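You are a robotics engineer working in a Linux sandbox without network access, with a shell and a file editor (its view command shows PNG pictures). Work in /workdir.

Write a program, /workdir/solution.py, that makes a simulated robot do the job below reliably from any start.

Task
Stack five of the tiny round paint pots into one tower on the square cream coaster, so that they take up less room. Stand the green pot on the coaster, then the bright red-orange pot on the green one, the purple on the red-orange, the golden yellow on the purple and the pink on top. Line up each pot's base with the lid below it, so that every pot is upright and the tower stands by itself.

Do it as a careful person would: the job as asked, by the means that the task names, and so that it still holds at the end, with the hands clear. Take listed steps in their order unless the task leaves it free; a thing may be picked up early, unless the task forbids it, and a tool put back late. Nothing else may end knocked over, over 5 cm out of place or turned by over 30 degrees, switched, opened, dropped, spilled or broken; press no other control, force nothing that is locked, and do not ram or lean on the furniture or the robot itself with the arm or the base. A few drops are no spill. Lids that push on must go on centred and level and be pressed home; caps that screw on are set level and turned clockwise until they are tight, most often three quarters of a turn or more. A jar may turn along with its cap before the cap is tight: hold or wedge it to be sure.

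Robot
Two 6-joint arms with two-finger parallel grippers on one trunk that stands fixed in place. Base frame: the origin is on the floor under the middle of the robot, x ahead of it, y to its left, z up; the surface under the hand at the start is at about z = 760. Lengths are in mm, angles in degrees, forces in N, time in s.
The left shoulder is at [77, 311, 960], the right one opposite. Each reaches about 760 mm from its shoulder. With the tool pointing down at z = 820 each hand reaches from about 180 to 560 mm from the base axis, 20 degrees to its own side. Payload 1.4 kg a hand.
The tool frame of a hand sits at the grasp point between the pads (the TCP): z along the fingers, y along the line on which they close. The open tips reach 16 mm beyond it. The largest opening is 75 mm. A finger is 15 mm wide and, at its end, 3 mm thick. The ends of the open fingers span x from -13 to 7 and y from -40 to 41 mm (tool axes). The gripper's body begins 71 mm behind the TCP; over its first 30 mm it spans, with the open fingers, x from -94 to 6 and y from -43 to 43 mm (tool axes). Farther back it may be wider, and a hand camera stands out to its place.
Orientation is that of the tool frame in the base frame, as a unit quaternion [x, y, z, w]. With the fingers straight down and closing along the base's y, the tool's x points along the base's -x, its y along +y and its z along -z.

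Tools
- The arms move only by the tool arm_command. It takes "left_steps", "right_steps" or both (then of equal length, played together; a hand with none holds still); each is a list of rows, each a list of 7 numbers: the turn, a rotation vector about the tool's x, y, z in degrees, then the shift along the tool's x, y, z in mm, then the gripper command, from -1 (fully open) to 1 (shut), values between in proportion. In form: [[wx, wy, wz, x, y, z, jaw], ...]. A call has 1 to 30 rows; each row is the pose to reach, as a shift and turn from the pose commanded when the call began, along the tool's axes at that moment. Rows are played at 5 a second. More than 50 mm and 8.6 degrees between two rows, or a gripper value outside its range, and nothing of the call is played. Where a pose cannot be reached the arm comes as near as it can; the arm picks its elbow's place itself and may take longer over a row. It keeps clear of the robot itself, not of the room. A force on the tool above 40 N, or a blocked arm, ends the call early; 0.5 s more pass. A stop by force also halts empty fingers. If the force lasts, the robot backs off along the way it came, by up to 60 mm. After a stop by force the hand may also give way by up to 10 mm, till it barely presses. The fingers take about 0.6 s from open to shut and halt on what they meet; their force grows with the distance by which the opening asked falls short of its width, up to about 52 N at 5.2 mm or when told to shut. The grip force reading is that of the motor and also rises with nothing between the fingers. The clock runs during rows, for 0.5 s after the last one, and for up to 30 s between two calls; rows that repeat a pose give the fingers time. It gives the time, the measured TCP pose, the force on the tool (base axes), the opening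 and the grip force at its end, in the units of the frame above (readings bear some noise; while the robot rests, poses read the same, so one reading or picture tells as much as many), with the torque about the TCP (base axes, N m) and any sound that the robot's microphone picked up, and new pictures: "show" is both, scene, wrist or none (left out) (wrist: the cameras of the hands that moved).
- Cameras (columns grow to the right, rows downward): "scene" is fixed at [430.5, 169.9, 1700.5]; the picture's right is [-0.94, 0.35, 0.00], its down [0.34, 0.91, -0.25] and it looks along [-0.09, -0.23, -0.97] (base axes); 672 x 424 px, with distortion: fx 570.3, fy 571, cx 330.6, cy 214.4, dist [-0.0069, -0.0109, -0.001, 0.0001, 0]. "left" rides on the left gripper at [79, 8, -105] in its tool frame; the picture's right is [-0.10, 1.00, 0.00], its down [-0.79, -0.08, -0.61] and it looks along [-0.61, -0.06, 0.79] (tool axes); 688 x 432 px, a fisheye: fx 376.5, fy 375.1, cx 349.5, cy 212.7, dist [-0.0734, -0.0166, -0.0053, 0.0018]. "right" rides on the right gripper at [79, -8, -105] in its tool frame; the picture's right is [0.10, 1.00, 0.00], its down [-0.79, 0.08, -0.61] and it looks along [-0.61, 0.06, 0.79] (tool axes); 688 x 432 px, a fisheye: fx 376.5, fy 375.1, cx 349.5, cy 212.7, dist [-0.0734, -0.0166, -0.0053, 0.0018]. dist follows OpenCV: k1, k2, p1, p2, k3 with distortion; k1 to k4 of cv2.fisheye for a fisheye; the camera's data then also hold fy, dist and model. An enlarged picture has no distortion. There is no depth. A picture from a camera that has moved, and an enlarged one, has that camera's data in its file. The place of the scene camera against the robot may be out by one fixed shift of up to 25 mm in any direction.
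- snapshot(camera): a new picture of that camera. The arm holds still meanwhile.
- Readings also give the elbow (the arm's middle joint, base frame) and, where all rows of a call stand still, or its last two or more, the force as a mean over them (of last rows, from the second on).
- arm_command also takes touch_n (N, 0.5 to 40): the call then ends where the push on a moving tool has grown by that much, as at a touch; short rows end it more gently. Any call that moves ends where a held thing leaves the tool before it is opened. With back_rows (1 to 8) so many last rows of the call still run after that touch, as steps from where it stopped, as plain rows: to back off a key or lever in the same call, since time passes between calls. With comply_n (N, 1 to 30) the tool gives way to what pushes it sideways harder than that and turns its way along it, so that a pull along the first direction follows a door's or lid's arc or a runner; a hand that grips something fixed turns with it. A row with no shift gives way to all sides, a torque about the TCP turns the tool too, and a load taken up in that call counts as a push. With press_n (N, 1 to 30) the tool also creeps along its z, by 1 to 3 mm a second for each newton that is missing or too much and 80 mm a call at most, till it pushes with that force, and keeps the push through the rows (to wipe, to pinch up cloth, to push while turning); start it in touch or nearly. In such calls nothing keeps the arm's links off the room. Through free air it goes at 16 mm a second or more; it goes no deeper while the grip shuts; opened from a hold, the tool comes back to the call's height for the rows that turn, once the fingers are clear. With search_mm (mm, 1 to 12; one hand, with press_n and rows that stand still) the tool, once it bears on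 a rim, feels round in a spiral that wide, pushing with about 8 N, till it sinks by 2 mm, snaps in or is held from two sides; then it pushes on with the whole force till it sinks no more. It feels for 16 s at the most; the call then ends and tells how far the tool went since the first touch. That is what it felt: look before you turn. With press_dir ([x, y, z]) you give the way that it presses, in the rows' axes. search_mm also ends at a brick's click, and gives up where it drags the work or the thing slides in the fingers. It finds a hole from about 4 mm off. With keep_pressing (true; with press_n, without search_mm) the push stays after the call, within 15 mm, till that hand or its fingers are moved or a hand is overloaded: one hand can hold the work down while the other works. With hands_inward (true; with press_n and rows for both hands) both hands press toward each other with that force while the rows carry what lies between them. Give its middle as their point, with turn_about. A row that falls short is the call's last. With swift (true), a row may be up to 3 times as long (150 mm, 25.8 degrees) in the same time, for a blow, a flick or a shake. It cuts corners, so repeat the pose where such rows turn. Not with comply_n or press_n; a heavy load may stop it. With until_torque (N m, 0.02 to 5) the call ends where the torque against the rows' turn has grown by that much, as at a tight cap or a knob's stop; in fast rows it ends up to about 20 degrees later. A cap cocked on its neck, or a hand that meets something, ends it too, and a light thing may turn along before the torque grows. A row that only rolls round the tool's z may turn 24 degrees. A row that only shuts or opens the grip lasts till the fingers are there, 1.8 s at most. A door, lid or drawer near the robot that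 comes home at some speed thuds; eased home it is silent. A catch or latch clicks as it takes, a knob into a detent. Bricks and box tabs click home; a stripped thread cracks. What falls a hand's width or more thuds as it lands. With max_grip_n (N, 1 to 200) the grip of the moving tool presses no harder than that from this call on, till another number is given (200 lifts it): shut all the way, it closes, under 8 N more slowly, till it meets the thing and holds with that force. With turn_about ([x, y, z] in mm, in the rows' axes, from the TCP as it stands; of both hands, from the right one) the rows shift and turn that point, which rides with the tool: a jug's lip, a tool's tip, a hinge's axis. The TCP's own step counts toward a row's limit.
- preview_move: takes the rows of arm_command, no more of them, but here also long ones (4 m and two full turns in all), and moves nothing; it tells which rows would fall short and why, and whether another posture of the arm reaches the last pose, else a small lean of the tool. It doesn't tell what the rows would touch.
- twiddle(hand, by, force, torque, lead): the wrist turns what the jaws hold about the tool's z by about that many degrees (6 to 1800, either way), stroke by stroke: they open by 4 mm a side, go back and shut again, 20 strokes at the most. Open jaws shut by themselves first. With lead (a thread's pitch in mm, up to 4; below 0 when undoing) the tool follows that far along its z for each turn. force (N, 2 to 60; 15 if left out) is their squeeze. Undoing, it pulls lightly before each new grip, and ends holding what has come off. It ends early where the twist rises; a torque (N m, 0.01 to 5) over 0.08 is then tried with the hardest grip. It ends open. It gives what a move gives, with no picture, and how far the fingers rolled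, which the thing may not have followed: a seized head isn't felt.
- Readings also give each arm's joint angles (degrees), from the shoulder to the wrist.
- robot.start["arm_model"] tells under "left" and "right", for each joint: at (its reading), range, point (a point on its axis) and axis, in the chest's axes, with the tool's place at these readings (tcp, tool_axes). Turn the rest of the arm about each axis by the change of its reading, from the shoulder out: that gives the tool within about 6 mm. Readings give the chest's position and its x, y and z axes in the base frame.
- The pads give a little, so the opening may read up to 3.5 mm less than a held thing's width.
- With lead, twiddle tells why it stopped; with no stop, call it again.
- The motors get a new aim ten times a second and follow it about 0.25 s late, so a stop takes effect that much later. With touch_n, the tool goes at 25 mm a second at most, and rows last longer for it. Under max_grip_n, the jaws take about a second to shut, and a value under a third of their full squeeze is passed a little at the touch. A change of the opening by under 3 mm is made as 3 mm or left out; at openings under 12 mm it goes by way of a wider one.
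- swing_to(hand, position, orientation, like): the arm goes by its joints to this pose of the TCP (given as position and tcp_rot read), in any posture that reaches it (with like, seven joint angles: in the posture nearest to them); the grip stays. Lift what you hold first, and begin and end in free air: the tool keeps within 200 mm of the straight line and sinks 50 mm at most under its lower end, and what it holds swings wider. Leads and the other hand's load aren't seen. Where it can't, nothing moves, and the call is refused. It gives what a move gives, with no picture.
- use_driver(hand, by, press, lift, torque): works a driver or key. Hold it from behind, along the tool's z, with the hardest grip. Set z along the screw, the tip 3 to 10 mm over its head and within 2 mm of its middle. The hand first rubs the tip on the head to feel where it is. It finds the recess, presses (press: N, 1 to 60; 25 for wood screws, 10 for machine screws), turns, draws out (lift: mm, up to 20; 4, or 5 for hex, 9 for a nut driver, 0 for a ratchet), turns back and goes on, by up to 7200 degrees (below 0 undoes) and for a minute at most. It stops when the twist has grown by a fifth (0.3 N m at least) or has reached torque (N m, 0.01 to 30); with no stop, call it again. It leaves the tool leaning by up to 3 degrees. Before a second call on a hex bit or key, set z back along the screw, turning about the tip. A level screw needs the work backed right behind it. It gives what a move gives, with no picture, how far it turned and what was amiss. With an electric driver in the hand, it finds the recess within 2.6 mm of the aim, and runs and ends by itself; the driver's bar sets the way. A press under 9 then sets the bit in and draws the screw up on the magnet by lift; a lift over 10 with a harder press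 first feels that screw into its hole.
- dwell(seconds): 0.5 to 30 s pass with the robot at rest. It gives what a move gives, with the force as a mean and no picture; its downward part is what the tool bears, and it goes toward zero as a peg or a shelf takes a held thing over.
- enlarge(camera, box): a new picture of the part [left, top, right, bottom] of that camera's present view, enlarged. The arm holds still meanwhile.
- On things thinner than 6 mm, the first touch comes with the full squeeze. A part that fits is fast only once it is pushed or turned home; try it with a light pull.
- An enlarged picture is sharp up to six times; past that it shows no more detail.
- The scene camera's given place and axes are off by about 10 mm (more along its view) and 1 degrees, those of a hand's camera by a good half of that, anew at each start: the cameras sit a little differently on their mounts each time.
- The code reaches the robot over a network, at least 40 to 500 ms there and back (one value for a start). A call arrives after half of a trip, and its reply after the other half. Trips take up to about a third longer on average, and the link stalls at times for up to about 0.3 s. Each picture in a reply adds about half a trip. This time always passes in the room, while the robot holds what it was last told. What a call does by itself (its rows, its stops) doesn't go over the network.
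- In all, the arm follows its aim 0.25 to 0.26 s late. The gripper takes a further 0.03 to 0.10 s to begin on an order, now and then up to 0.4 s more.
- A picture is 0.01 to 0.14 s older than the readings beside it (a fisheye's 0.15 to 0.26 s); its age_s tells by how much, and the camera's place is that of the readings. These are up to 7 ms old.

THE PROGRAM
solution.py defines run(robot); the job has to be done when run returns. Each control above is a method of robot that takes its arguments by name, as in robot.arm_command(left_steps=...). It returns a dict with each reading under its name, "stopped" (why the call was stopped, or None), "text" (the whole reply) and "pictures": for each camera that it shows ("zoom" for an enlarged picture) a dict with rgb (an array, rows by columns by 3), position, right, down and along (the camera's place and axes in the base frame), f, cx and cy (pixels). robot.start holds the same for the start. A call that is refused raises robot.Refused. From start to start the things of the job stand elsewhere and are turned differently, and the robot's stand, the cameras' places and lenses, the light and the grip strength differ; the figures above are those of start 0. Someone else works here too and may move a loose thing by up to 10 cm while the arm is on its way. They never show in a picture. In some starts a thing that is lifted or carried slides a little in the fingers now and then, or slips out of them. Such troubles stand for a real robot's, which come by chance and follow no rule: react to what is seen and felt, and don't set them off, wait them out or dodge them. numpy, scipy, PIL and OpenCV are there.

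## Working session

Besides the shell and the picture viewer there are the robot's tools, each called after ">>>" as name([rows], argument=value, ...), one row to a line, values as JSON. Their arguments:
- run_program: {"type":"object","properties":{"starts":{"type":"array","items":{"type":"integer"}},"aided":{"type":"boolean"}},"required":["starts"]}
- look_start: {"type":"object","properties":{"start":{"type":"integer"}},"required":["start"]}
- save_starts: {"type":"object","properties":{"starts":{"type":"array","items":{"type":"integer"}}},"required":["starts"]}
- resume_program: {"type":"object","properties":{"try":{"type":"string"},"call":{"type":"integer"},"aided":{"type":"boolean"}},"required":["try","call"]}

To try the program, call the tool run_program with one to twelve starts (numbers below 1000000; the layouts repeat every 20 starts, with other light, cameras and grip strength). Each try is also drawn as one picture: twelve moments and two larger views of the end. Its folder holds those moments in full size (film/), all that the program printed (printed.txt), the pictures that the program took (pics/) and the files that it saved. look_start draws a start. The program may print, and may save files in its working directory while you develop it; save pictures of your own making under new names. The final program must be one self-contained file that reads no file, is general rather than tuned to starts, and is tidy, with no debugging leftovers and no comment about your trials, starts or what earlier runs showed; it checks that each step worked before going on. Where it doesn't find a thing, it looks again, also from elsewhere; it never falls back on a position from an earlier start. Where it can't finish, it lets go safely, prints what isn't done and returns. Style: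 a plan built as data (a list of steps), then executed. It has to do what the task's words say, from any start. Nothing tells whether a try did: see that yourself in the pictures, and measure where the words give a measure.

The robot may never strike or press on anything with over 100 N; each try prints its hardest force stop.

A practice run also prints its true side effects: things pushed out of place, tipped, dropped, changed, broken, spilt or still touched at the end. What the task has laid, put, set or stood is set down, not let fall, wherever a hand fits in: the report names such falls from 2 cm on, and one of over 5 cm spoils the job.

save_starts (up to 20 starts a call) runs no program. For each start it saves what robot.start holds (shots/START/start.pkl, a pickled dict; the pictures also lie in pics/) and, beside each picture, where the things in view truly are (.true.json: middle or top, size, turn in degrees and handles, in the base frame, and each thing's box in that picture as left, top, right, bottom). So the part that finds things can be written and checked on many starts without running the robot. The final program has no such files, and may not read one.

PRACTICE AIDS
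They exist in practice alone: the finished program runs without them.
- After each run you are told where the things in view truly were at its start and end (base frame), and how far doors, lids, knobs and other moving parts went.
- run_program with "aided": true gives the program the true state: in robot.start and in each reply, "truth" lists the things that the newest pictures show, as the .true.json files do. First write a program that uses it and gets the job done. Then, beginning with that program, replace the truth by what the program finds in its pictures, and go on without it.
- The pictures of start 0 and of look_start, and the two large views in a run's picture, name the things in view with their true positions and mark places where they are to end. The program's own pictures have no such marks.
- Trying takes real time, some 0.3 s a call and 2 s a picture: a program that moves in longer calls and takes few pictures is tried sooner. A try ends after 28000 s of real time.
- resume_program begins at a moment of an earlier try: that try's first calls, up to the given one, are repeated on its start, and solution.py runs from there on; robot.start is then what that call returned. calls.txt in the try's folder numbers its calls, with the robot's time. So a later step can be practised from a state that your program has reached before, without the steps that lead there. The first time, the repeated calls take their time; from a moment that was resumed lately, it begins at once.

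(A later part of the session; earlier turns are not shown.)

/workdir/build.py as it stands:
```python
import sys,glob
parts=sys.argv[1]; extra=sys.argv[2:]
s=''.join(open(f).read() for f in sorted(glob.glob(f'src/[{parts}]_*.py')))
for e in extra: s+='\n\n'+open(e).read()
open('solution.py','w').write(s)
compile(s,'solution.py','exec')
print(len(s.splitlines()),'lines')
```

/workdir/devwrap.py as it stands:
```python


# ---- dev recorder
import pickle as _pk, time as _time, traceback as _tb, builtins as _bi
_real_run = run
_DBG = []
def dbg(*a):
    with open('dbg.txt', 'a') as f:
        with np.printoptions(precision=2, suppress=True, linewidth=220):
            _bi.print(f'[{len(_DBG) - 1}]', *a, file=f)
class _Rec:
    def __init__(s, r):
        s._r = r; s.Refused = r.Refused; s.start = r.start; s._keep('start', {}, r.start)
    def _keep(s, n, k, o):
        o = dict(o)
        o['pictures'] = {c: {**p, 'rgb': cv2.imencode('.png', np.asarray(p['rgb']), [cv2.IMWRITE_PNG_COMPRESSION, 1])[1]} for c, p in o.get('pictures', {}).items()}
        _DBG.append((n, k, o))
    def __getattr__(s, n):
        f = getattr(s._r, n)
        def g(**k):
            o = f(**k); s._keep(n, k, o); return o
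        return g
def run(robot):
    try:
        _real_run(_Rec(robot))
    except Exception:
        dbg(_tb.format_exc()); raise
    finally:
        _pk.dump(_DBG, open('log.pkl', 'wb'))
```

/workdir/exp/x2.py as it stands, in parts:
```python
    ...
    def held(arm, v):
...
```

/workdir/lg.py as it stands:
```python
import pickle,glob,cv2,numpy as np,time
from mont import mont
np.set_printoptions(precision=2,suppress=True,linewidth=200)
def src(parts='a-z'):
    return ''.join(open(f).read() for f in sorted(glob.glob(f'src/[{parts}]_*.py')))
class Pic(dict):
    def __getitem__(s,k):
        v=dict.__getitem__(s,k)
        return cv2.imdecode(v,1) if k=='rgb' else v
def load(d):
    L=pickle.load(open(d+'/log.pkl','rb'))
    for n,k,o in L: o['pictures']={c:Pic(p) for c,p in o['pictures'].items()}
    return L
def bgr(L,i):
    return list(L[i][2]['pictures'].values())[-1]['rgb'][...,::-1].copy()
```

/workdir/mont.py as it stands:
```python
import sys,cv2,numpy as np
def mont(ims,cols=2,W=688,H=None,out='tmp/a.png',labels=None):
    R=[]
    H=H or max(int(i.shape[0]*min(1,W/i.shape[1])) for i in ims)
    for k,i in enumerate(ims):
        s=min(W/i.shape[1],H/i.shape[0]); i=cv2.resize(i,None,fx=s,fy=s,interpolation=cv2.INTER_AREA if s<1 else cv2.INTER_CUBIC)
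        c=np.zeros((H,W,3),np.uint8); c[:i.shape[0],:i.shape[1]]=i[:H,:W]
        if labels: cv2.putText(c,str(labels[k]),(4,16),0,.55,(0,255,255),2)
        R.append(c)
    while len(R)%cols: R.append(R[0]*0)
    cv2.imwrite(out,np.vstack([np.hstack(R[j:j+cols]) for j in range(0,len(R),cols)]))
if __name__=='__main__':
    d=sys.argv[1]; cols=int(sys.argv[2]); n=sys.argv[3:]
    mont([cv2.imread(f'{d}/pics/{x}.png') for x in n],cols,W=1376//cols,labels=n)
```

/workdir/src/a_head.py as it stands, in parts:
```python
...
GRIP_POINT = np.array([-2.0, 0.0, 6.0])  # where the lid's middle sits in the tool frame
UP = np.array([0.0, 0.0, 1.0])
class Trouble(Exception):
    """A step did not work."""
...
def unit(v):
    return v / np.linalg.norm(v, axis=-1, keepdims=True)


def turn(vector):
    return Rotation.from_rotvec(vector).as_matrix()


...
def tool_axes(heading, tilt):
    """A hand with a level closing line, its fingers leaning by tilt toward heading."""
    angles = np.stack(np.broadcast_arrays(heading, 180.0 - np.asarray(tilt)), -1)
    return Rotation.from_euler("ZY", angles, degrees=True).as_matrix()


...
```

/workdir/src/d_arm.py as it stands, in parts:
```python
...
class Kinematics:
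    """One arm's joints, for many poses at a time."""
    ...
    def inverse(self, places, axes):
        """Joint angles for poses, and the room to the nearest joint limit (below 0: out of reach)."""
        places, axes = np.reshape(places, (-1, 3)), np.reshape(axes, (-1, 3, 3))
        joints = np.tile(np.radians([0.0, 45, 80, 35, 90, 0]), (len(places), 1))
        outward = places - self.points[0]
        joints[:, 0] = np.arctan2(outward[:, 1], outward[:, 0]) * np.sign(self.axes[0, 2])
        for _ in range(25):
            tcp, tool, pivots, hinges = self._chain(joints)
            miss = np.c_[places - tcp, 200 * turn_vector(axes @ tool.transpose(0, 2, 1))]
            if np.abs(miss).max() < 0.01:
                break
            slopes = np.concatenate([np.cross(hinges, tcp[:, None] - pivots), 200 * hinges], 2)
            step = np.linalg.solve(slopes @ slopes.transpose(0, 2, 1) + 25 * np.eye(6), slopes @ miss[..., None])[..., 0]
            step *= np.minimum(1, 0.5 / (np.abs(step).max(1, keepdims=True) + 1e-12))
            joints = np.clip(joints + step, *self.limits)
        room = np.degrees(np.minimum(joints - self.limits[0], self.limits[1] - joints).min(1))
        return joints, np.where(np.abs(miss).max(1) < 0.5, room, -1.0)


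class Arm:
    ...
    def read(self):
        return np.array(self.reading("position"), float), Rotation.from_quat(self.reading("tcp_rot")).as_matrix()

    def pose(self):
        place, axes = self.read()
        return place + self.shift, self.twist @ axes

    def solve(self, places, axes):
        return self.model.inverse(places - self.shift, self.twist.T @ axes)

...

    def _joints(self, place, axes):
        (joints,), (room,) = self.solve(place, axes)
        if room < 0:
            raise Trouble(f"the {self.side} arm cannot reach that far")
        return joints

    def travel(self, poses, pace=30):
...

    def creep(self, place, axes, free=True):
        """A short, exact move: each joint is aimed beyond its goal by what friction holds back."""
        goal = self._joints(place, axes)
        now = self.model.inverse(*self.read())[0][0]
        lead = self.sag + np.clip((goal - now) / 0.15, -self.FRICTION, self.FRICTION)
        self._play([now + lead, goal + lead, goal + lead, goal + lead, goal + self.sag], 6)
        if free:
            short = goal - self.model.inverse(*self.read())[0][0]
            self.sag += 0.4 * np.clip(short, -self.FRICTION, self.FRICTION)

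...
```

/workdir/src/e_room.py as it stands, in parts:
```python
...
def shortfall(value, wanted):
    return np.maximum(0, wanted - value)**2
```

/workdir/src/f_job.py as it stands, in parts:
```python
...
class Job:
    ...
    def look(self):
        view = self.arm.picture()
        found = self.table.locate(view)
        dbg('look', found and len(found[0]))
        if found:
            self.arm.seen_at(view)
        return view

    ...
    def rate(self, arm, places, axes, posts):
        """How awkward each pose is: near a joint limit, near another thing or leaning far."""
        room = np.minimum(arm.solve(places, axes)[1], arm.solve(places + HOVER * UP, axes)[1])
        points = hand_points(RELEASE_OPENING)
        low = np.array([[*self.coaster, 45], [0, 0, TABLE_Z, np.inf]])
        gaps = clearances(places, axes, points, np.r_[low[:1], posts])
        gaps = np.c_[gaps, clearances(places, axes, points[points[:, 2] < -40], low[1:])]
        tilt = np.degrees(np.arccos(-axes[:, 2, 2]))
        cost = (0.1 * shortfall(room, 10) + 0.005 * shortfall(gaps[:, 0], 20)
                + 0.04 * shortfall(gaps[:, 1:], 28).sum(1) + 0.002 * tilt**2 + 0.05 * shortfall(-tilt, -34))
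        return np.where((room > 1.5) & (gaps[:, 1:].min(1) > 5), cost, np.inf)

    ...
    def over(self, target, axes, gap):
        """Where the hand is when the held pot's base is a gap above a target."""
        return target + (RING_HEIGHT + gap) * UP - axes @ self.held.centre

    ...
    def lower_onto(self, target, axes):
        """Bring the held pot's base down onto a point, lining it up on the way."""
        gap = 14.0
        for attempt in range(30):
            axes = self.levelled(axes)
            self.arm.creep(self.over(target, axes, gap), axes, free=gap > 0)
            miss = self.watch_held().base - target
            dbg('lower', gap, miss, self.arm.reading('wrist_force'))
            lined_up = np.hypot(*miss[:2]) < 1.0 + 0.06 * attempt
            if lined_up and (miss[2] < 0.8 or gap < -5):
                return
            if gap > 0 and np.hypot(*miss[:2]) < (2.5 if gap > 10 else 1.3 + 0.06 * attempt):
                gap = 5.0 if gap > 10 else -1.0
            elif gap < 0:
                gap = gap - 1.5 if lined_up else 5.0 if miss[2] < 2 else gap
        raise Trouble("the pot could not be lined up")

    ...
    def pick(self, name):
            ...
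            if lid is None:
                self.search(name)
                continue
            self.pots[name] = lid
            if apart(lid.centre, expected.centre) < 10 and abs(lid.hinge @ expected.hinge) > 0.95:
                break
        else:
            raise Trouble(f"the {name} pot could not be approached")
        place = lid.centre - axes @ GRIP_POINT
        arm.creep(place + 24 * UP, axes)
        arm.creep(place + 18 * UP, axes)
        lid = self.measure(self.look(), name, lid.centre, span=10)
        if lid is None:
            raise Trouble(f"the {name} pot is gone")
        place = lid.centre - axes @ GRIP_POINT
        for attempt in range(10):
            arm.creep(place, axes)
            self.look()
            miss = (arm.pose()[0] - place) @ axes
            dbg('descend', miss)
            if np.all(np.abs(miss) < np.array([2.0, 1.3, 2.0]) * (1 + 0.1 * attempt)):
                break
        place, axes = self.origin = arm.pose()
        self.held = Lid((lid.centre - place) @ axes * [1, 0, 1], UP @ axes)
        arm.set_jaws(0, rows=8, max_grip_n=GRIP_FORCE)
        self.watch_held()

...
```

```bash
cd /workdir && grep -v -E "look|notice" runs/012*/dbg.txt | sed 's/array//g; s/np.float64//g' | cut -c1-220; ls runs/012*; ls runs/012*/film
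```

```text
[0] STEP survey []
[19] mount left True [ 77.03   3.88 -95.15] 3
[30] mount right True [  83.79  -14.45 -105.39] 6
[31] coasters [(0.6967866396741074, ([487., -66., 768.])), (0.5451511578519905, ([486., -65., 768.])), (0.6599716867302969, ([486., -66., 768.])), (0.5500236182803729, ([486., -66., 768.]))]
[31] pots {'yellow': ([386.6 ,  29.47, 779.7 ]), 'purple': ([501.18, 100.38, 779.7 ]), 'green': ([415.18, 114.88, 779.7 ]), 'red-orange': ([608.37, -50.6 , 779.7 ]), 'pink': ([ 551.68, -108.09,  779.7 ])} [487. -66. 768.
[31] STEP pick ['green']
[31] grip green [((4.1), 'left', (24.0), (-60.0), 75), ((0.5), 'right', (0.0), (-50.0), 85)]
[35] measure green (([414.45, 115.99, 782.12]), ([-0.73,  1.11,  2.42]), 0.93, 'green')
[35] scale 0.9850472197869476
[37] measure green (([414.44, 116.02, 779.79]), ([-0.01,  0.03,  0.09]), 0.92, 'green')
[41] measure green (([413.73, 115.35, 779.76]), ([-0.72, -0.67, -0.03]), 0.93, 'green')
[43] descend [ 0.45 -1.35 -2.76]
[45] descend [ 0.7   2.62 -1.14]
[47] descend [-0.14  0.58 -1.67]
[50] held (([-1.68,  0.36,  4.86]), ([ 0.  , -0.02, -1.  ]), 1.2, 0.79) 24.5
[50] STEP place ['green']
[50] setting 0.7 0.0
[53] held (([-1.64,  0.35,  4.76]), ([ 0.  , -0.02, -1.  ]), 1.6, 0.76) 24.5
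[54] coaster (0.414921659553459, ([484., -62., 768.])) [487. -66. 768.]
[57] held (([-1.63,  0.35,  4.77]), ([ 0.  , -0.02, -1.  ]), 0.3, 0.75) 24.5
[57] lower 14.0 [-0.38 -4.76 11.4 ] [3.5, 0.9, -0.3]
[60] held (([-1.58,  0.34,  4.72]), ([ 0.  , -0.02, -1.  ]), 0.1, 0.75) 24.5
[60] lower 14.0 [ 1.11  0.43 15.28] [-2.1, -0.3, -0.9]
[63] held (([-1.6 ,  0.35,  4.74]), ([ 0.  , -0.02, -1.  ]), 0.2, 0.74) 24.5
[63] lower 5.0 [-0.93 -0.45  5.76] [-2.7, -0.5, -0.2]
[66] held (([-1.62,  0.35,  4.77]), ([ 0.  , -0.02, -1.  ]), 0.3, 0.75) 24.5
[66] lower -1.0 [ 0.47  0.11 -0.09] [1.5, 0.6, 0.5]
[68] STEP check ['green']
[70] measure green (([484.33, -61.84, 787.65]), ([ 0.33,  0.16, -0.05]), 0.77, 'green')
[70] CHECK green [ 0.33  0.16 -0.05]
[70] STEP pick ['red-orange']
[70] grip red-orange [((20.4), 'left', (44.0), (-30.0), 75), ((4.4), 'right', (28.0), (-30.0), 75)]
[74] measure red-orange (([604.55, -47.03, 779.68]), ([-3.82,  3.58, -0.02]), 0.81, 'red-orange')
[78] measure red-orange (([604.6 , -47.02, 779.7 ]), ([0.05, 0.  , 0.03]), 0.84, 'red-orange')
[78] TROUBLE the right arm cannot reach that far
calls.txt
dbg.txt
film
film.png
log.pkl
pics
printed.txt
solution.py
00_0s.png
01_9s.png
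02_20s.png
03_33s.png
04_45s.png
05_72s.png
06_78s.png
07_89s.png
08_100s.png
09_113s.png
10_124s.png
11_132s.png
```

View /workdir/start0/pics/000_scene.png

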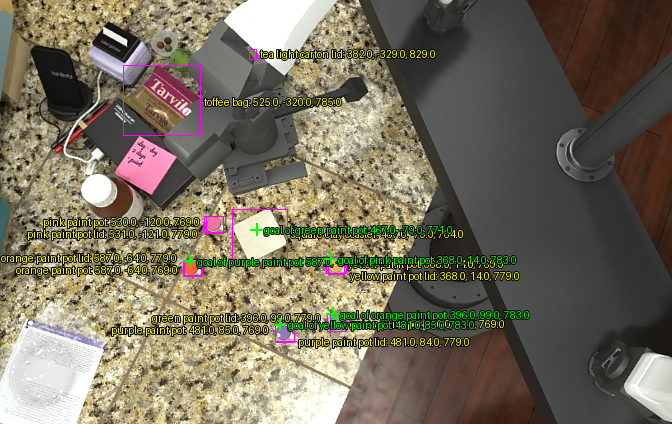

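```bash
cd /workdir && cat > tmp/r.py <<'E'
from lg import *
exec(src('a-f'))
L=load(glob.glob('runs/012*')[0])
st=L[0][2]
m=Kinematics(st,'right')
print(np.degrees(m.limits)); print(m.points); print(m.axes); print(m.tcp); print(np.degrees(m.home))
for i in (71,75,76): 
    o=L[i][2]; print(o['right_position'],o['right_joint angles'],o['right_tcp_rot'])
for tilt in range(20,52,4):
    j,r=m.inverse(np.array([[587,-64,785.],[587,-64,825.]]),np.array([tool_axes(-30,tilt)]*2)); print(tilt,np.degrees(j).round(),r)
print(L[70][2].get('truth'))
E
python3 tmp/r.py
```

```text
[[-148.  -88.   18.  -88.    2. -118.]
 [ 173.  118.  175.   88.  178.  118.]]
[[  60.  -300.   919.1]
 [  78.2 -291.6  960. ]
 [ 185.2 -242.3 1196.3]
 [ 413.4 -137.1 1174.9]
 [ 449.6 -120.5 1101.1]
 [ 413.8 -136.7 1065.6]]
[[ 0.    0.    1.  ]
 [-0.42  0.91  0.  ]
 [-0.42  0.91  0.  ]
 [-0.42  0.91  0.  ]
 [-0.91 -0.42 -0.01]
 [ 0.    0.01 -1.  ]]
[ 370.1 -135.7  934.5]
[24.74 26.5  82.12 71.08 89.61 24.62]
[579.1, -61.4, 811.2] [27.4, 71.7, 0.0, 30.5, 59.5, 110.3, 48.3] [0.204, 0.951, -0.041, 0.23]
[579.4, -57.1, 801.7] [28.4, 77.3, 0.0, 21.4, 64.0, 112.7, 49.1] [0.202, 0.948, -0.06, 0.236]
[581.3, -56.8, 802.5] [28.4, 77.1, 0.0, 21.9, 63.4, 112.9, 49.1] [0.204, 0.947, -0.059, 0.24]
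20 [[ 25.  94.  18.  88. 106.  54.]
 [ 25.  79.  18.  87. 106.  54.]] [-1. -1.]
24 [[ 26.  80.  18.  75. 110.  54.]
 [ 26.  79.  18.  84. 110.  54.]] [-1. -1.]
28 [[ 27.  84.  18.  69. 113.  54.]
 [ 27.  75.  18.  74. 113.  54.]] [-1. -1.]
32 [[ 28.  74.  32.  55. 117.  54.]
 [ 28.  77.  18.  67. 117.  54.]] [14.11  0.31]
36 [[ 29.  70.  42.  48. 120.  54.]
 [ 29.  68.  36.  55. 120.  54.]] [23.99 17.96]
40 [[ 30.  67.  49.  41. 124.  54.]
 [ 30.  65.  45.  48. 124.  54.]] [31.08 26.73]
44 [[ 31.  65.  55.  35. 128.  53.]
 [ 31.  62.  51.  42. 128.  53.]] [36.84 33.46]
48 [[ 32.  63.  60.  30. 131.  52.]
 [ 32.  60.  57.  36. 131.  52.]] [41.77 39.09]
[{'name': 'green paint pot', 'centre': [466.0, -79.0, 777.0], 'size': [24.0, 24.0, 18.0], 'yaw': 135.0, 'tilt': 0, 'foot_top_z': [768.0, 785.0]}, {'name': 'square clay coaster', 'centre': [467.0, -79.0, 764.0], 'size': [70.0, 70.0, 8.0], 'yaw': -83.0, 'tilt': 0, 'foot_top_z': [760.0, 768.0]}, {'name': 'orange paint pot', 'centre': [587.0, -64.0, 769.0], 'size': [24.0, 24.0, 18.0], 'yaw': 135.0, 'tilt': 0, 'foot_top_z': [760.0, 777.0]}, {'name': 'purple paint pot', 'centre': [481.0, 85.0, 769.0], 'size': [24.0, 24.0, 18.0], 'yaw': 135.0, 'tilt': 0, 'foot_top_z': [760.0, 777.0]}, {'name': 'yellow paint pot', 'centre': [368.0, 14.0, 769.0], 'size': [24.0, 24.0, 18.0], 'yaw': 135.0, 'tilt': 0, 'foot_top_z': [760.0, 777.0]}, {'name': 'pink paint pot', 'centre': [530.0, -120.0, 769.0], 'size': [24.0, 24.0, 18.0], 'yaw': 135.0, 'tilt': 0, 'foot_top_z': [760.0, 777.0]}, {'name': 'green paint pot lid', 'centre': [467.0, -79.0, 787.0], 'handles': [[477.0, -90.0, 787.0]], 'moves': 'turns', 'axis': [-0.7, -0.71, 0.0], 'pivot': [454.0, -66.0, 786.0], 'now': -0.0, 'shut_open': [0.0, 150.0]}, {'name': 'pink paint pot lid', 'centre': [531.0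, -121.0, 779.0], 'handles': [[541.0, -131.0, 779.0]], 'moves': 'turns', 'axis': [-0.71, -0.71, 0.0], 'pivot': [518.0, -108.0, 778.0], 'now': -0.0, 'shut_open': [0.0, 150.0]}, {'name': 'orange paint pot lid', 'centre': [587.0, -64.0, 779.0], 'handles': [[598.0, -75.0, 779.0]], 'moves': 'turns', 'axis': [-0.71, -0.71, 0.0], 'pivot': [575.0, -51.0, 778.0], 'now': -0.0, 'shut_open': [0.0, 150.0]}, {'name': 'yellow paint pot lid', 'centre': [368.0, 14.0, 779.0], 'handles': [[379.0, 3.0, 779.0]], 'moves': 'turns', 'axis': [-0.71, -0.71, 0.0], 'pivot': [355.0, 27.0, 778.0], 'now': -0.0, 'shut_open': [0.0, 150.0]}, {'name': 'purple paint pot lid', 'centre': [481.0, 84.0, 779.0], 'handles': [[492.0, 74.0, 779.0]], 'moves': 'turns', 'axis': [-0.71, -0.71, 0.0], 'pivot': [468.0, 97.0, 778.0], 'now': -0.0, 'shut_open': [0.0, 150.0]}, {'name': 'sticky note pad', 'centre': [607.0, -255.0, 784.0], 'size': [76.0, 76.0, 4.0], 'yaw': 130.0, 'tilt': 0, 'foot_top_z': [782.0, 786.0]}, {'name': 'vitamin bottle', 'centre': [663.0, -199.0, 823.0], 'size': [67.0, 67.0, 126.0], 'yaw': 129.0, 'tilt': 0, 'foot_top_z': [760.0, 886.0]}, {'name': 'lid', 'centre': [663.0, -199.0, 880.0], 'size': [45.0, 45.0, 19.0], 'yaw': 129.0, 'tilt': 0, 'foot_top_z': [870.0, 889.0]}, {'name': 'toffee bag', 'centre': [525.0, -320.0, 785.0], 'size': [200.0, 88.0, 49.0], 'yaw': 120.0, 'tilt': 0, 'foot_top_z': [760.0, 809.0]}, {'name': 'laptop docking station', 'centre': [612.0, -285.0, 771.0], 'size': [200.0, 86.0, 22.0], 'yaw': 117.0, 'tilt': 0, 'foot_top_z': [760.0, 782.0]}]
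```

```bash
cd /workdir && python3 - <<'E'
import re
p='src/d_arm.py'; s=open(p).read()
s=s.replace("""        room = np.degrees(np.minimum(joints - self.limits[0], self.limits[1] - joints).min(1))
        return joints, np.where(np.abs(miss).max(1) < 0.5, room, -1.0)
""","""        room = np.degrees(np.minimum(joints - self.limits[0], self.limits[1] - joints).min(1))
        stretch = 340 * (np.cos(self.LEAST_BEND / 2) - np.cos(joints[:, self.ELBOW] / 2))  # a straight arm gains little
        return joints, np.where(np.abs(miss).max(1) < 0.5, np.minimum(room, stretch), -1.0)
""")
s=s.replace('''    def _joints(self, place, axes):
        (joints,), (room,) = self.solve(place, axes)
        if room < 0:
            raise Trouble(f"the {self.side} arm cannot reach that far")
        return joints
''','''    def _joints(self, place, axes, spot=np.zeros(3)):
        """Joint angles that put a spot of the hand on a place, leaning outward a little if they must."""
        sideways = unit(np.cross(place - self.model.points[0], UP))
        axes = turn(np.outer(np.radians(np.arange(9)), sideways)) @ axes
        joints, room = self.solve(place - axes @ spot, axes)
        if room.max() < 0:
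            raise Trouble(f"the {self.side} arm cannot reach that far")
        return joints[np.argmax(room >= 0)]
''')
s=s.replace('''    def creep(self, place, axes, free=True):
        """A short, exact move: each joint is aimed beyond its goal by what friction holds back."""
        goal = self._joints(place, axes)''','''    def creep(self, spot, place, axes, free=True):
        """A short, exact move: each joint is aimed beyond its goal by what friction holds back."""
        goal = self._joints(place, axes, spot)''')
open(p,'w').write(s)
p='src/f_job.py'; s=open(p).read()
s=s.replace("cost = (0.1 * shortfall(room, 10) + ","cost = (0.06 * shortfall(room, 12) + ")
s=s.replace("self.arm.creep(self.over(target, axes, gap), axes, free=gap > 0)","self.arm.creep(self.held.base, target + gap * UP, axes, free=gap > 0)")
s=s.replace("""        place = lid.centre - axes @ GRIP_POINT
        arm.creep(place + 24 * UP, axes)
        arm.creep(place + 18 * UP, axes)
""","""        arm.creep(GRIP_POINT, lid.centre + 24 * UP, axes)
        arm.creep(GRIP_POINT, lid.centre + 18 * UP, axes)
""")
s=s.replace("""        place = lid.centre - axes @ GRIP_POINT
        for attempt in range(10):
            arm.creep(place, axes)
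            self.look()
            miss = (arm.pose()[0] - place) @ axes
""","""        for attempt in range(10):
            arm.creep(GRIP_POINT, lid.centre, axes)
            self.look()
            miss = (arm.pose()[0] - lid.centre) @ arm.pose()[1] + GRIP_POINT
""")
open(p,'w').write(s)
E
python3 - <<'E'
import numpy as np
# check the lean direction
import sys; sys.path.insert(0,'/workdir')
import os; os.chdir('/workdir')
from lg import *
exec(src('a-a'))
side=unit(np.cross([1,0,0],UP)); print((turn(np.radians(8)*side)@tool_axes(0,0))[:,2])
E
cd /workdir && python3 build.py a-f devwrap.py
```

```text
[ 0.14  0.   -0.99]
1039 lines
```

>>> run_program(starts=[0,4,6,10], aided=true)

```text
start 0: the program ran to its end; ended at 380 s after 256 calls; force stops 0; side effects: none; picture: runs/013_start0/film.png
truly, at the start (base frame, mm): green paint pot middle [396.0, 99.0, 769.0], turned 135.0 degrees; square clay coaster middle [467.0, -79.0, 764.0], turned -83.0 degrees; orange paint pot middle [587.0, -64.0, 769.0], turned 135.0 degrees; purple paint pot middle [481.0, 85.0, 769.0], turned 135.0 degrees; yellow paint pot middle [368.0, 14.0, 769.0], turned 135.0 degrees; pink paint pot middle [530.0, -120.0, 769.0], turned 135.0 degrees; yellow paint pot lid middle [368.0, 14.0, 779.0], turned to -0.0 degrees (shut 0.0, open 150.0); tea light carton lid middle [382.0, -329.0, 829.0], turned to -0.0 degrees (shut 0.0, open 170.0); pink paint pot lid middle [531.0, -121.0, 779.0], turned to -0.0 degrees (shut 0.0, open 150.0); tea light carton middle [381.0, -327.0, 794.0], turned 125.0 degrees; lid middle [442.0, -360.0, 868.0], turned 135.0 degrees; oil bottle middle [442.0, -360.0, 816.0], turned 135.0 degrees; toffee bag middle [525.0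, -320.0, 785.0], turned 120.0 degrees; orange paint pot lid middle [587.0, -64.0, 779.0], turned to -0.0 degrees (shut 0.0, open 150.0); green paint pot lid middle [396.0, 99.0, 779.0], turned to -0.0 degrees (shut 0.0, open 150.0); purple paint pot lid middle [481.0, 84.0, 779.0], turned to -0.0 degrees (shut 0.0, open 150.0)
truly, at the end (base frame, mm): green paint pot middle [467.0, -79.0, 777.0], turned 135.0 degrees; square clay coaster middle [467.0, -79.0, 764.0], turned -83.0 degrees; orange paint pot middle [468.0, -78.0, 797.0], turned 134.0 degrees; purple paint pot middle [468.0, -78.0, 817.0], turned 135.0 degrees; yellow paint pot middle [468.0, -78.0, 837.0], turned 135.0 degrees; pink paint pot middle [467.0, -77.0, 857.0], turned 135.0 degrees; damp clay cup middle [241.0, -600.0, 789.0], turned 135.0 degrees; ware board middle [226.0, -608.0, 764.0], turned 135.0 degrees; damp clay bowl middle [274.0, -674.0, 785.0], turned 135.0 degrees; wooden potter's rib middle [70.0, -608.0, 762.0], turned 155.0 degrees; wire loop tool middle [163.0, -697.0, 765.0], turned 139.0 degrees; lid middle [442.0, -360.0, 868.0], turned 135.0 degrees; tea light carton lid middle [382.0, -329.0, 829.0], turned to -0.0 degrees (shut 0.0, open 170.0); rubber stamp middle [85.0, -714.0, 799.0], turned 149.0 degrees; dial middle [-7.0, -672.0, 808.0], turned to 0.0 degrees (shut 0.0, open 355.0); tea light carton middle [381.0, -327.0, 794.0], turned 125.0 degrees
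truly, parts that move: yellow paint pot lid turns from 0 (shut) to 150 (open) degrees: -0 at the start, -0 to -0 on the way, -0 at the end; tea light carton lid turns from 0 (shut) to 170 (open) degrees: -0 at the start, -0 to -0 on the way, -0 at the end; pink paint pot lid turns from 0 (shut) to 150 (open) degrees: -0 at the start, -0 to -0 on the way, -0 at the end; orange paint pot lid turns from 0 (shut) to 150 (open) degrees: -0 at the start, -0 to -0 on the way, -0 at the end; green paint pot lid turns from 0 (shut) to 150 (open) degrees: -0 at the start, -0 to -0 on the way, -0 at the end; purple paint pot lid turns from 0 (shut) to 150 (open) degrees: -0 at the start, -0 to -0 on the way, -0 at the end; brown paint pot lid turns from 0 (shut) to 150 (open) degrees: -0 at the start, -0 to -0 on the way, -0 at the end; dial turns from 0 (shut) to 355 (open) degrees: 0 at the start, 0 to 0 on the way, 0 at the end

start 4: the program ran to its end; ended at 101 s after 44 calls; force stops 0; side effects: none; picture: runs/013_start4/film.png
truly, at the start (base frame, mm): green paint pot middle [431.0, 134.0, 769.0], turned 135.0 degrees; square clay coaster middle [479.0, 4.0, 764.0], turned -106.0 degrees; orange paint pot middle [622.0, -28.0, 769.0], turned 135.0 degrees; purple paint pot middle [516.0, 120.0, 769.0], turned 135.0 degrees; yellow paint pot middle [403.0, 49.0, 769.0], turned 135.0 degrees; pink paint pot middle [566.0, -85.0, 769.0], turned 135.0 degrees; green paint pot lid middle [432.0, 134.0, 779.0], turned to -0.0 degrees (shut 0.0, open 150.0); yellow paint pot lid middle [403.0, 49.0, 779.0], turned to -0.0 degrees (shut 0.0, open 150.0); purple paint pot lid middle [517.0, 120.0, 779.0], turned to -0.0 degrees (shut 0.0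, open 150.0); tea light carton lid middle [418.0, -293.0, 829.0], turned to -0.0 degrees (shut 0.0, open 170.0); tea light carton middle [417.0, -292.0, 794.0], turned 125.0 degrees; lid middle [477.0, -325.0, 868.0], turned 135.0 degrees; pink paint pot lid middle [566.0, -85.0, 779.0], turned to -0.0 degrees (shut 0.0, open 150.0); orange paint pot lid middle [623.0, -29.0, 779.0], turned to -0.0 degrees (shut 0.0, open 150.0); oil bottle middle [477.0, -325.0, 816.0], turned 135.0 degrees; toffee bag middle [560.0, -285.0, 785.0], turned 120.0 degrees
truly, at the end (base frame, mm): green paint pot middle [510.0, 168.0, 769.0], turned 141.0 degrees; square clay coaster middle [479.0, 4.0, 764.0], turned -106.0 degrees; orange paint pot middle [622.0, -28.0, 769.0], turned 135.0 degrees; purple paint pot middle [516.0, 120.0, 769.0], turned 135.0 degrees; yellow paint pot middle [403.0, 49.0, 769.0], turned 135.0 degrees; pink paint pot middle [566.0, -85.0, 769.0], turned 135.0 degrees; green paint pot lid middle [511.0, 168.0, 779.0], turned to -0.0 degrees (shut 0.0, open 150.0); purple paint pot lid middle [517.0, 120.0, 779.0], turned to -0.0 degrees (shut 0.0, open 150.0); yellow paint pot lid middle [403.0, 49.0, 779.0], turned to -0.0 degrees (shut 0.0, open 150.0); damp clay cup middle [276.0, -565.0, 789.0], turned 135.0 degrees; ware board middle [262.0, -573.0, 764.0], turned 135.0 degrees; orange paint pot lid middle [623.0, -29.0, 779.0], turned to -0.0 degrees (shut 0.0, open 150.0); pink paint pot lid middle [566.0, -85.0, 779.0], turned to -0.0 degrees (shut 0.0, open 150.0); damp clay bowl middle [309.0, -639.0, 785.0], turned 135.0 degrees; wooden potter's rib middle [105.0, -572.0, 762.0], turned 155.0 degrees; wire loop tool middle [198.0, -662.0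, 765.0], turned 139.0 degrees
truly, parts that move: green paint pot lid turns from 0 (shut) to 150 (open) degrees: -0 at the start, -0 to -0 on the way, -0 at the end; yellow paint pot lid turns from 0 (shut) to 150 (open) degrees: -0 at the start, -0 to -0 on the way, -0 at the end; purple paint pot lid turns from 0 (shut) to 150 (open) degrees: -0 at the start, -0 to -0 on the way, -0 at the end; tea light carton lid turns from 0 (shut) to 170 (open) degrees: -0 at the start, -0 to -0 on the way, -0 at the end; pink paint pot lid turns from 0 (shut) to 150 (open) degrees: -0 at the start, -0 to -0 on the way, -0 at the end; orange paint pot lid turns from 0 (shut) to 150 (open) degrees: -0 at the start, -0 to -0 on the way, -0 at the end; brown paint pot lid turns from 0 (shut) to 150 (open) degrees: -0 at the start, -0 to -0 on the way, -0 at the end; dial turns from 0 (shut) to 355 (open) degrees: 0 at the start, 0 to 0 on the way, 0 at the end
Not done: pick ['green'] the green pot is gone

start 6: the program ran to its end; ended at 151 s after 82 calls; force stops 0; side effects: none; picture: runs/013_start6/film.png
truly, at the start (base frame, mm): green paint pot middle [431.0, 64.0, 769.0], turned 135.0 degrees; square clay coaster middle [583.0, -24.0, 764.0], turned 21.0 degrees; orange paint pot middle [622.0, -99.0, 769.0], turned 135.0 degrees; purple paint pot middle [516.0, 49.0, 769.0], turned 135.0 degrees; yellow paint pot middle [403.0, -21.0, 769.0], turned 135.0 degrees; pink paint pot middle [566.0, -156.0, 769.0], turned 135.0 degrees; tea light carton lid middle [418.0, -364.0, 829.0], turned to -0.0 degrees (shut 0.0, open 170.0); lid middle [477.0, -395.0, 868.0], turned 135.0 degrees; tea light carton middle [417.0, -362.0, 794.0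], turned 125.0 degrees; yellow paint pot lid middle [403.0, -22.0, 779.0], turned to -0.0 degrees (shut 0.0, open 150.0); oil bottle middle [477.0, -395.0, 816.0], turned 135.0 degrees; pink paint pot lid middle [566.0, -156.0, 779.0], turned to -0.0 degrees (shut 0.0, open 150.0); toffee bag middle [560.0, -355.0, 785.0], turned 120.0 degrees; green paint pot lid middle [432.0, 63.0, 779.0], turned to -0.0 degrees (shut 0.0, open 150.0); orange paint pot lid middle [623.0, -99.0, 779.0], turned to -0.0 degrees (shut 0.0, open 150.0); sticky note pad middle [643.0, -291.0, 784.0], turned 130.0 degrees
truly, at the end (base frame, mm): green paint pot middle [575.0, -19.0, 777.0], turned 160.0 degrees; square clay coaster middle [583.0, -24.0, 764.0], turned 21.0 degrees; orange paint pot middle [622.0, -99.0, 769.0], turned 135.0 degrees; purple paint pot middle [473.0, 79.0, 769.0], turned 135.0 degrees; yellow paint pot middle [403.0, -21.0, 769.0], turned 135.0 degrees; pink paint pot middle [566.0, -156.0, 769.0], turned 135.0 degrees; damp clay cup middle [276.0, -636.0, 789.0], turned 135.0 degrees; ware board middle [262.0, -643.0, 764.0], turned 135.0 degrees; purple paint pot lid middle [474.0, 78.0, 779.0], turned to -0.0 degrees (shut 0.0, open 150.0); tea light carton lid middle [418.0, -364.0, 829.0], turned to -0.0 degrees (shut 0.0, open 170.0); lid middle [477.0, -395.0, 868.0], turned 135.0 degrees; damp clay bowl middle [309.0, -709.0, 785.0], turned 135.0 degrees; wooden potter's rib middle [105.0, -643.0, 762.0], turned 155.0 degrees; tea light carton middle [417.0, -362.0, 794.0], turned 125.0 degrees; oil bottle middle [477.0, -395.0, 816.0], turned 135.0 degrees; wire loop tool middle [198.0, -733.0, 765.0], turned 139.0 degrees
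truly, parts that move: tea light carton lid turns from 0 (shut) to 170 (open) degrees: -0 at the start, -0 to -0 on the way, -0 at the end; yellow paint pot lid turns from 0 (shut) to 150 (open) degrees: -0 at the start, -0 to -0 on the way, -0 at the end; pink paint pot lid turns from 0 (shut) to 150 (open) degrees: -0 at the start, -0 to -0 on the way, -0 at the end; green paint pot lid turns from 0 (shut) to 150 (open) degrees: -0 at the start, -0 to -0 on the way, 0 at the end; orange paint pot lid turns from 0 (shut) to 150 (open) degrees: -0 at the start, -0 to -0 on the way, -0 at the end; brown paint pot lid turns from 0 (shut) to 150 (open) degrees: -0 at the start, -0 to -0 on the way, -0 at the end; purple paint pot lid turns from 0 (shut) to 150 (open) degrees: -0 at the start, -0 to -0 on the way, -0 at the end
Not done: pick ['red-orange'] the left arm stopped short (stopped in row 30 (left hand): the arm was blocked; the commanded pose is now the measured one)

start 10: the program ran to its end; ended at 112 s after 69 calls; force stops 1, the hardest at 42 N; side effects: paint green tipped; clay tile is still touched; picture: runs/013_start10/film.png
truly, at the start (base frame, mm): green paint pot middle [361.0, 64.0, 769.0], turned 135.0 degrees; square clay coaster middle [484.0, -30.0, 764.0], turned -137.0 degrees; orange paint pot middle [552.0, -99.0, 769.0], turned 135.0 degrees; purple paint pot middle [445.0, 49.0, 769.0], turned 135.0 degrees; yellow paint pot middle [332.0, -21.0, 769.0], turned 135.0 degrees; pink paint pot middle [495.0, -156.0, 769.0], turned 135.0 degrees; green paint pot lid middle [361.0, 63.0, 779.0], turned to -0.0 degrees (shut 0.0, open 150.0); yellow paint pot lid middle [333.0, -22.0, 779.0], turned to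 -0.0 degrees (shut 0.0, open 150.0); purple paint pot lid middle [446.0, 49.0, 779.0], turned to -0.0 degrees (shut 0.0, open 150.0); tea light carton lid middle [347.0, -364.0, 829.0], turned to -0.0 degrees (shut 0.0, open 170.0); lid middle [406.0, -395.0, 868.0], turned 135.0 degrees; tea light carton middle [346.0, -362.0, 794.0], turned 125.0 degrees; pink paint pot lid middle [495.0, -156.0, 779.0], turned to -0.0 degrees (shut 0.0, open 150.0); oil bottle middle [406.0, -395.0, 816.0], turned 135.0 degrees; toffee bag middle [489.0, -355.0, 785.0], turned 120.0 degrees; orange paint pot lid middle [552.0, -99.0, 779.0], turned to -0.0 degrees (shut 0.0, open 150.0)
truly, at the end (base frame, mm): green paint pot middle [463.0, -50.0, 780.0], turned 33.0 degrees; square clay coaster middle [485.0, -31.0, 764.0], turned -126.0 degrees; orange paint pot middle [552.0, -99.0, 769.0], turned 135.0 degrees; purple paint pot middle [445.0, 49.0, 769.0], turned 135.0 degrees; yellow paint pot middle [332.0, -21.0, 769.0], turned 135.0 degrees; pink paint pot middle [495.0, -156.0, 769.0], turned 135.0 degrees; green paint pot lid middle [458.0, -41.0, 781.0], turned to 0.0 degrees (shut 0.0, open 150.0); orange paint pot lid middle [552.0, -99.0, 779.0], turned to -0.0 degrees (shut 0.0, open 150.0); purple paint pot lid middle [446.0, 49.0, 779.0], turned to -0.0 degrees (shut 0.0, open 150.0); pink paint pot lid middle [495.0, -156.0, 779.0], turned to -0.0 degrees (shut 0.0, open 150.0); yellow paint pot lid middle [333.0, -22.0, 779.0], turned to -0.0 degrees (shut 0.0, open 150.0); vitamin bottle middle [628.0, -234.0, 823.0], turned 129.0 degrees; lid middle [628.0, -234.0, 880.0], turned 129.0 degrees; sticky note pad middle [572.0, -291.0, 784.0], turned 130.0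 degrees; laptop docking station middle [577.0, -321.0, 771.0], turned 117.0 degrees; toffee bag middle [489.0, -355.0, 785.0], turned 120.0 degrees
truly, parts that move: green paint pot lid turns from 0 (shut) to 150 (open) degrees: -0 at the start, -0 to -0 on the way, 0 at the end; yellow paint pot lid turns from 0 (shut) to 150 (open) degrees: -0 at the start, -0 to -0 on the way, -0 at the end; purple paint pot lid turns from 0 (shut) to 150 (open) degrees: -0 at the start, -0 to -0 on the way, -0 at the end; tea light carton lid turns from 0 (shut) to 170 (open) degrees: -0 at the start, -0 to -0 on the way, -0 at the end; pink paint pot lid turns from 0 (shut) to 150 (open) degrees: -0 at the start, -0 to -0 on the way, -0 at the end; orange paint pot lid turns from 0 (shut) to 150 (open) degrees: -0 at the start, -0 to -0 on the way, -0 at the end; brown paint pot lid turns from 0 (shut) to 150 (open) degrees: -0 at the start, -0 to -0 on the way, -0 at the end
Not done: pick ['red-orange'] the right arm stopped short (stopped in row 5 (right hand): the force on the tool passed its limit at 42 N (the readings are from after the stop); the commanded pose is now the measured one)
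```

```bash
cd /workdir && cat > d.sh <<'E'
#!/bin/bash
# d.sh RUNGLOB [extra exclude regex]
grep -v -E "look|notice${2:+|$2}" runs/$1/dbg.txt | sed 's/array//g; s/np.float64//g; s/  */ /g' | cut -c1-200
E
chmod +x d.sh; for s in 4 6 10; do echo == $s; ./d.sh 013_start$s; done
```

```text
== 4
[0] STEP survey []
[22] mount left True [ 83.86 8.79 -103.16] 3
[32] mount right True [ 73.56 -6.72 -104.21] 6
[33] coasters [(0.6258979373124285, ([494., 5., 768.])), (0.6555817210907462, ([494., 6., 768.])), (0.6632136848540012, ([494., 6., 768.])), (0.626463913234233, ([494., 5., 768.]))]
[33] pots {'yellow': ([419.36, 51.62, 779.7 ]), 'green': ([447.83, 135.59, 779.7 ]), 'red-orange': ([635.94, -28.99, 779.7 ]), 'pink': ([578.71, -84.37, 779.7 ]), 'purple': ([532.22, 120.6 , 779.7 ])}
[33] STEP pick ['green']
[33] grip green [((2.3), 'left', (12.0), (-60.0), 75), ((7.5), 'right', (36.0), (110.0), 65)]
[38] measure green (([448.53, 135.69, 779.4 ]), ([ 0.7, 0.1, -0.3]), 0.9, 'green')
[38] scale 1.0019094641326183
[40] measure green (([448.53, 135.63, 779.62]), ([-0. , -0.06, -0.08]), 0.9, 'green')
[44] TROUBLE the green pot is gone
== 6
[0] STEP survey []
[19] mount left True [ 75.57 9.8 -94.59] 3
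[29] mount right True [ 77.42 -4.09 -92.48] 6
[30] coasters [(0.6239049942650031, ([565., -21., 768.])), (0.6240569843824767, ([565., -20., 768.])), (0.2821142359631511, ([ 735., -271., 768.])), (0.6389726648173937, ([565., -20., 768.]))]
[30] pots {'green': ([417.31, 67.54, 779.7 ]), 'yellow': ([389.31, -15.96, 779.7 ]), 'purple': ([500.24, 53.23, 779.7 ]), 'red-orange': ([603.91, -94.24, 779.7 ]), 'pink': ([ 547.74, -148.77, 779.7 ])
[30] STEP pick ['green']
[30] grip green [((5.9), 'left', (32.0), (-50.0), 82), ((4.0), 'right', (28.0), (-40.0), 88)]
[39] grip green [((5.9), 'left', (32.0), (-70.0), 80), ((18.9), 'right', (40.0), (80.0), 50)]
[44] measure green (([496.48, 109.78, 777.94]), ([-15.97, -8.35, -1.76]), 0.84, 'green')
[44] scale 1.0142265731760145
[46] measure green (([496.46, 109.83, 779.76]), ([-0.02, 0.05, 0.06]), 0.83, 'green')
[46] grip green [((5.0), 'left', (32.0), (-70.0), 83), ((13.1), 'right', (36.0), (80.0), 53)]
[50] measure green (([496.4 , 109.84, 779.74]), ([-0.06, 0.01, -0.02]), 0.88, 'green')
[54] measure green (([496.27, 109.85, 779.62]), ([-0.12, 0. , -0.13]), 0.88, 'green')
[56] descend [ 0.71 -1.77 -0.08]
[58] descend [0.33 1.06 2.19]
[61] held (([-3.82, -0.29, 4.34]), ([-0.51, -0.02, -0.86]), 1.4, 0.62) 24.7
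[61] STEP place ['green']
[61] setting 3.8 40.0
[64] held (([-6.27, -0.88, 7.4 ]), ([-0.49, -0.01, -0.87]), 3.0, 0.47) 24.7
[65] coaster (0.6379160712493903, ([566., -23., 768.])) [565. -20. 768.]
[68] held (([-9.35, -1.04, 11.2 ]), ([-0.48, -0. , -0.88]), 0.7, 0.49) 24.7
[68] lower 14.0 [ 3.14 -3.29 11.26] [4.3, -1.8, -0.8]
[71] held (([-8.92, -0.94, 10.65]), ([-0.49, -0. , -0.87]), 0.4, 0.49) 24.7
[71] lower 14.0 [-0.02 -0.05 14.56] [6.0, -3.7, 0.2]
[74] held (([-9.18, -1.02, 10.98]), ([-0.49, -0. , -0.87]), 0.2, 0.49) 24.7
[74] lower 5.0 [-1.05 -0.18 1.96] [5.0, -3.5, 0.0]
[77] held (([-9. , -1.06, 10.78]), ([-0.49, 0. , -0.87]), 0.4, 0.51) 24.7
[77] lower -1.0 [-0.99 0.13 -2.84] [7.1, -3.5, -0.5]
[79] STEP check ['green']
[81] measure green (([558.87, -18.03, 787.65]), ([-7.13, 4.97, -0.05]), 0.68, 'green')
[81] CHECK green [-7.13 4.97 -0.05]
[81] STEP pick ['red-orange']
[81] grip red-orange [((43.3), 'left', (48.0), (-30.0), 72), ((9.7), 'right', (36.0), (-30.0), 72)]
[82] TROUBLE the left arm stopped short (stopped in row 30 (left hand): the arm was blocked; the commanded pose is now the measured one)
== 10
[0] STEP survey []
[18] mount left True [ 78.53 5.9 -87.32] 3
[28] mount right True [ 73.23 -0.28 -97.54] 6
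[29] coasters [(0.5890741140861259, ([479., -35., 768.])), (0.6179401506635211, ([479., -34., 768.])), (0.5544470966003304, ([479., -34., 768.])), (0.5564764200929635, ([479., -35., 768.]))]
[29] pots {'yellow': ([330.76, -24.82, 779.7 ]), 'green': ([358.26, 58.18, 779.7 ]), 'purple': ([441.83, 43.82, 779.7 ]), 'red-orange': ([ 545.88, -102.16, 779.7 ]), 'pink': ([ 490.33, -157.68, 779.7 
[29] STEP pick ['green']
[29] grip green [((2.8), 'left', (16.0), (-60.0), 75), ((0.5), 'right', (0.0), (-30.0), 75)]
[33] measure green (([359.33, 57.69, 777.28]), ([ 1.07, -0.49, -2.42]), 0.88, 'green')
[33] scale 1.0144428262898013
[35] measure green (([359.41, 57.68, 779.54]), ([ 0.08, -0.01, -0.16]), 0.88, 'green')
[39] measure green (([359.19, 57.65, 779.61]), ([-0.22, -0.03, 0.07]), 0.92, 'green')
[41] descend [ 0.02 -0.93 0.31]
[44] held (([-2.43, 0.21, 5.34]), ([ 0. , -0.01, -1. ]), 0.4, 0.82) 24.5
[44] STEP place ['green']
[44] setting 0.7 -10.0
[47] held (([-2.43, 0.21, 5.37]), ([-0. , -0.01, -1. ]), 1.4, 0.79) 24.5
[48] coaster (0.41042213214203893, ([482., -36., 768.])) [479. -34. 768.]
[51] held (([-2.35, 0.21, 5.26]), ([-0. , -0.01, -1. ]), 0.4, 0.75) 24.5
[51] lower 14.0 [-0.79 -0.99 14.29] [-4.6, -2.7, -0.5]
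[54] held (([-2.39, 0.2 , 5.31]), ([ 0. , -0.01, -1. ]), 0.2, 0.75) 24.5
[54] lower 5.0 [1.1 1.42 7.21] [-6.9, -4.1, -0.5]
[57] held (([-2.38, 0.21, 5.3 ]), ([ 0. , -0.01, -1. ]), 0.3, 0.76) 24.5
[57] lower 5.0 [-1.63 -0.46 2.02] [-7.6, -4.4, -0.8]
[60] held (([-2.38, 0.21, 5.3 ]), ([ 0. , -0.01, -1. ]), 0.0, 0.75) 24.5
[60] lower 5.0 [-0.41 0.19 4.74] [3.5, 1.9, 0.6]
[63] held (([-2.37, 0.21, 5.28]), ([-0. , -0.01, -1. ]), 0.1, 0.76) 24.5
[63] lower -1.0 [-0.11 0.38 -0.1 ] [1.1, 1.3, -0.1]
[65] STEP check ['green']
[67] measure green (([481.84, -35.48, 787.41]), ([-0.16, 0.52, -0.29]), 0.87, 'green')
[67] CHECK green [-0.16 0.52 -0.29]
[67] STEP pick ['red-orange']
[67] grip red-orange [((6.9), 'left', (36.0), (-50.0), 82), ((0.6), 'right', (0.0), (130.0), 82)]
[69] TROUBLE the right arm stopped short (stopped in row 5 (right hand): the force on the tool passed its limit at 42 N (the readings are from after the stop); the commanded pose is now the measured o
```

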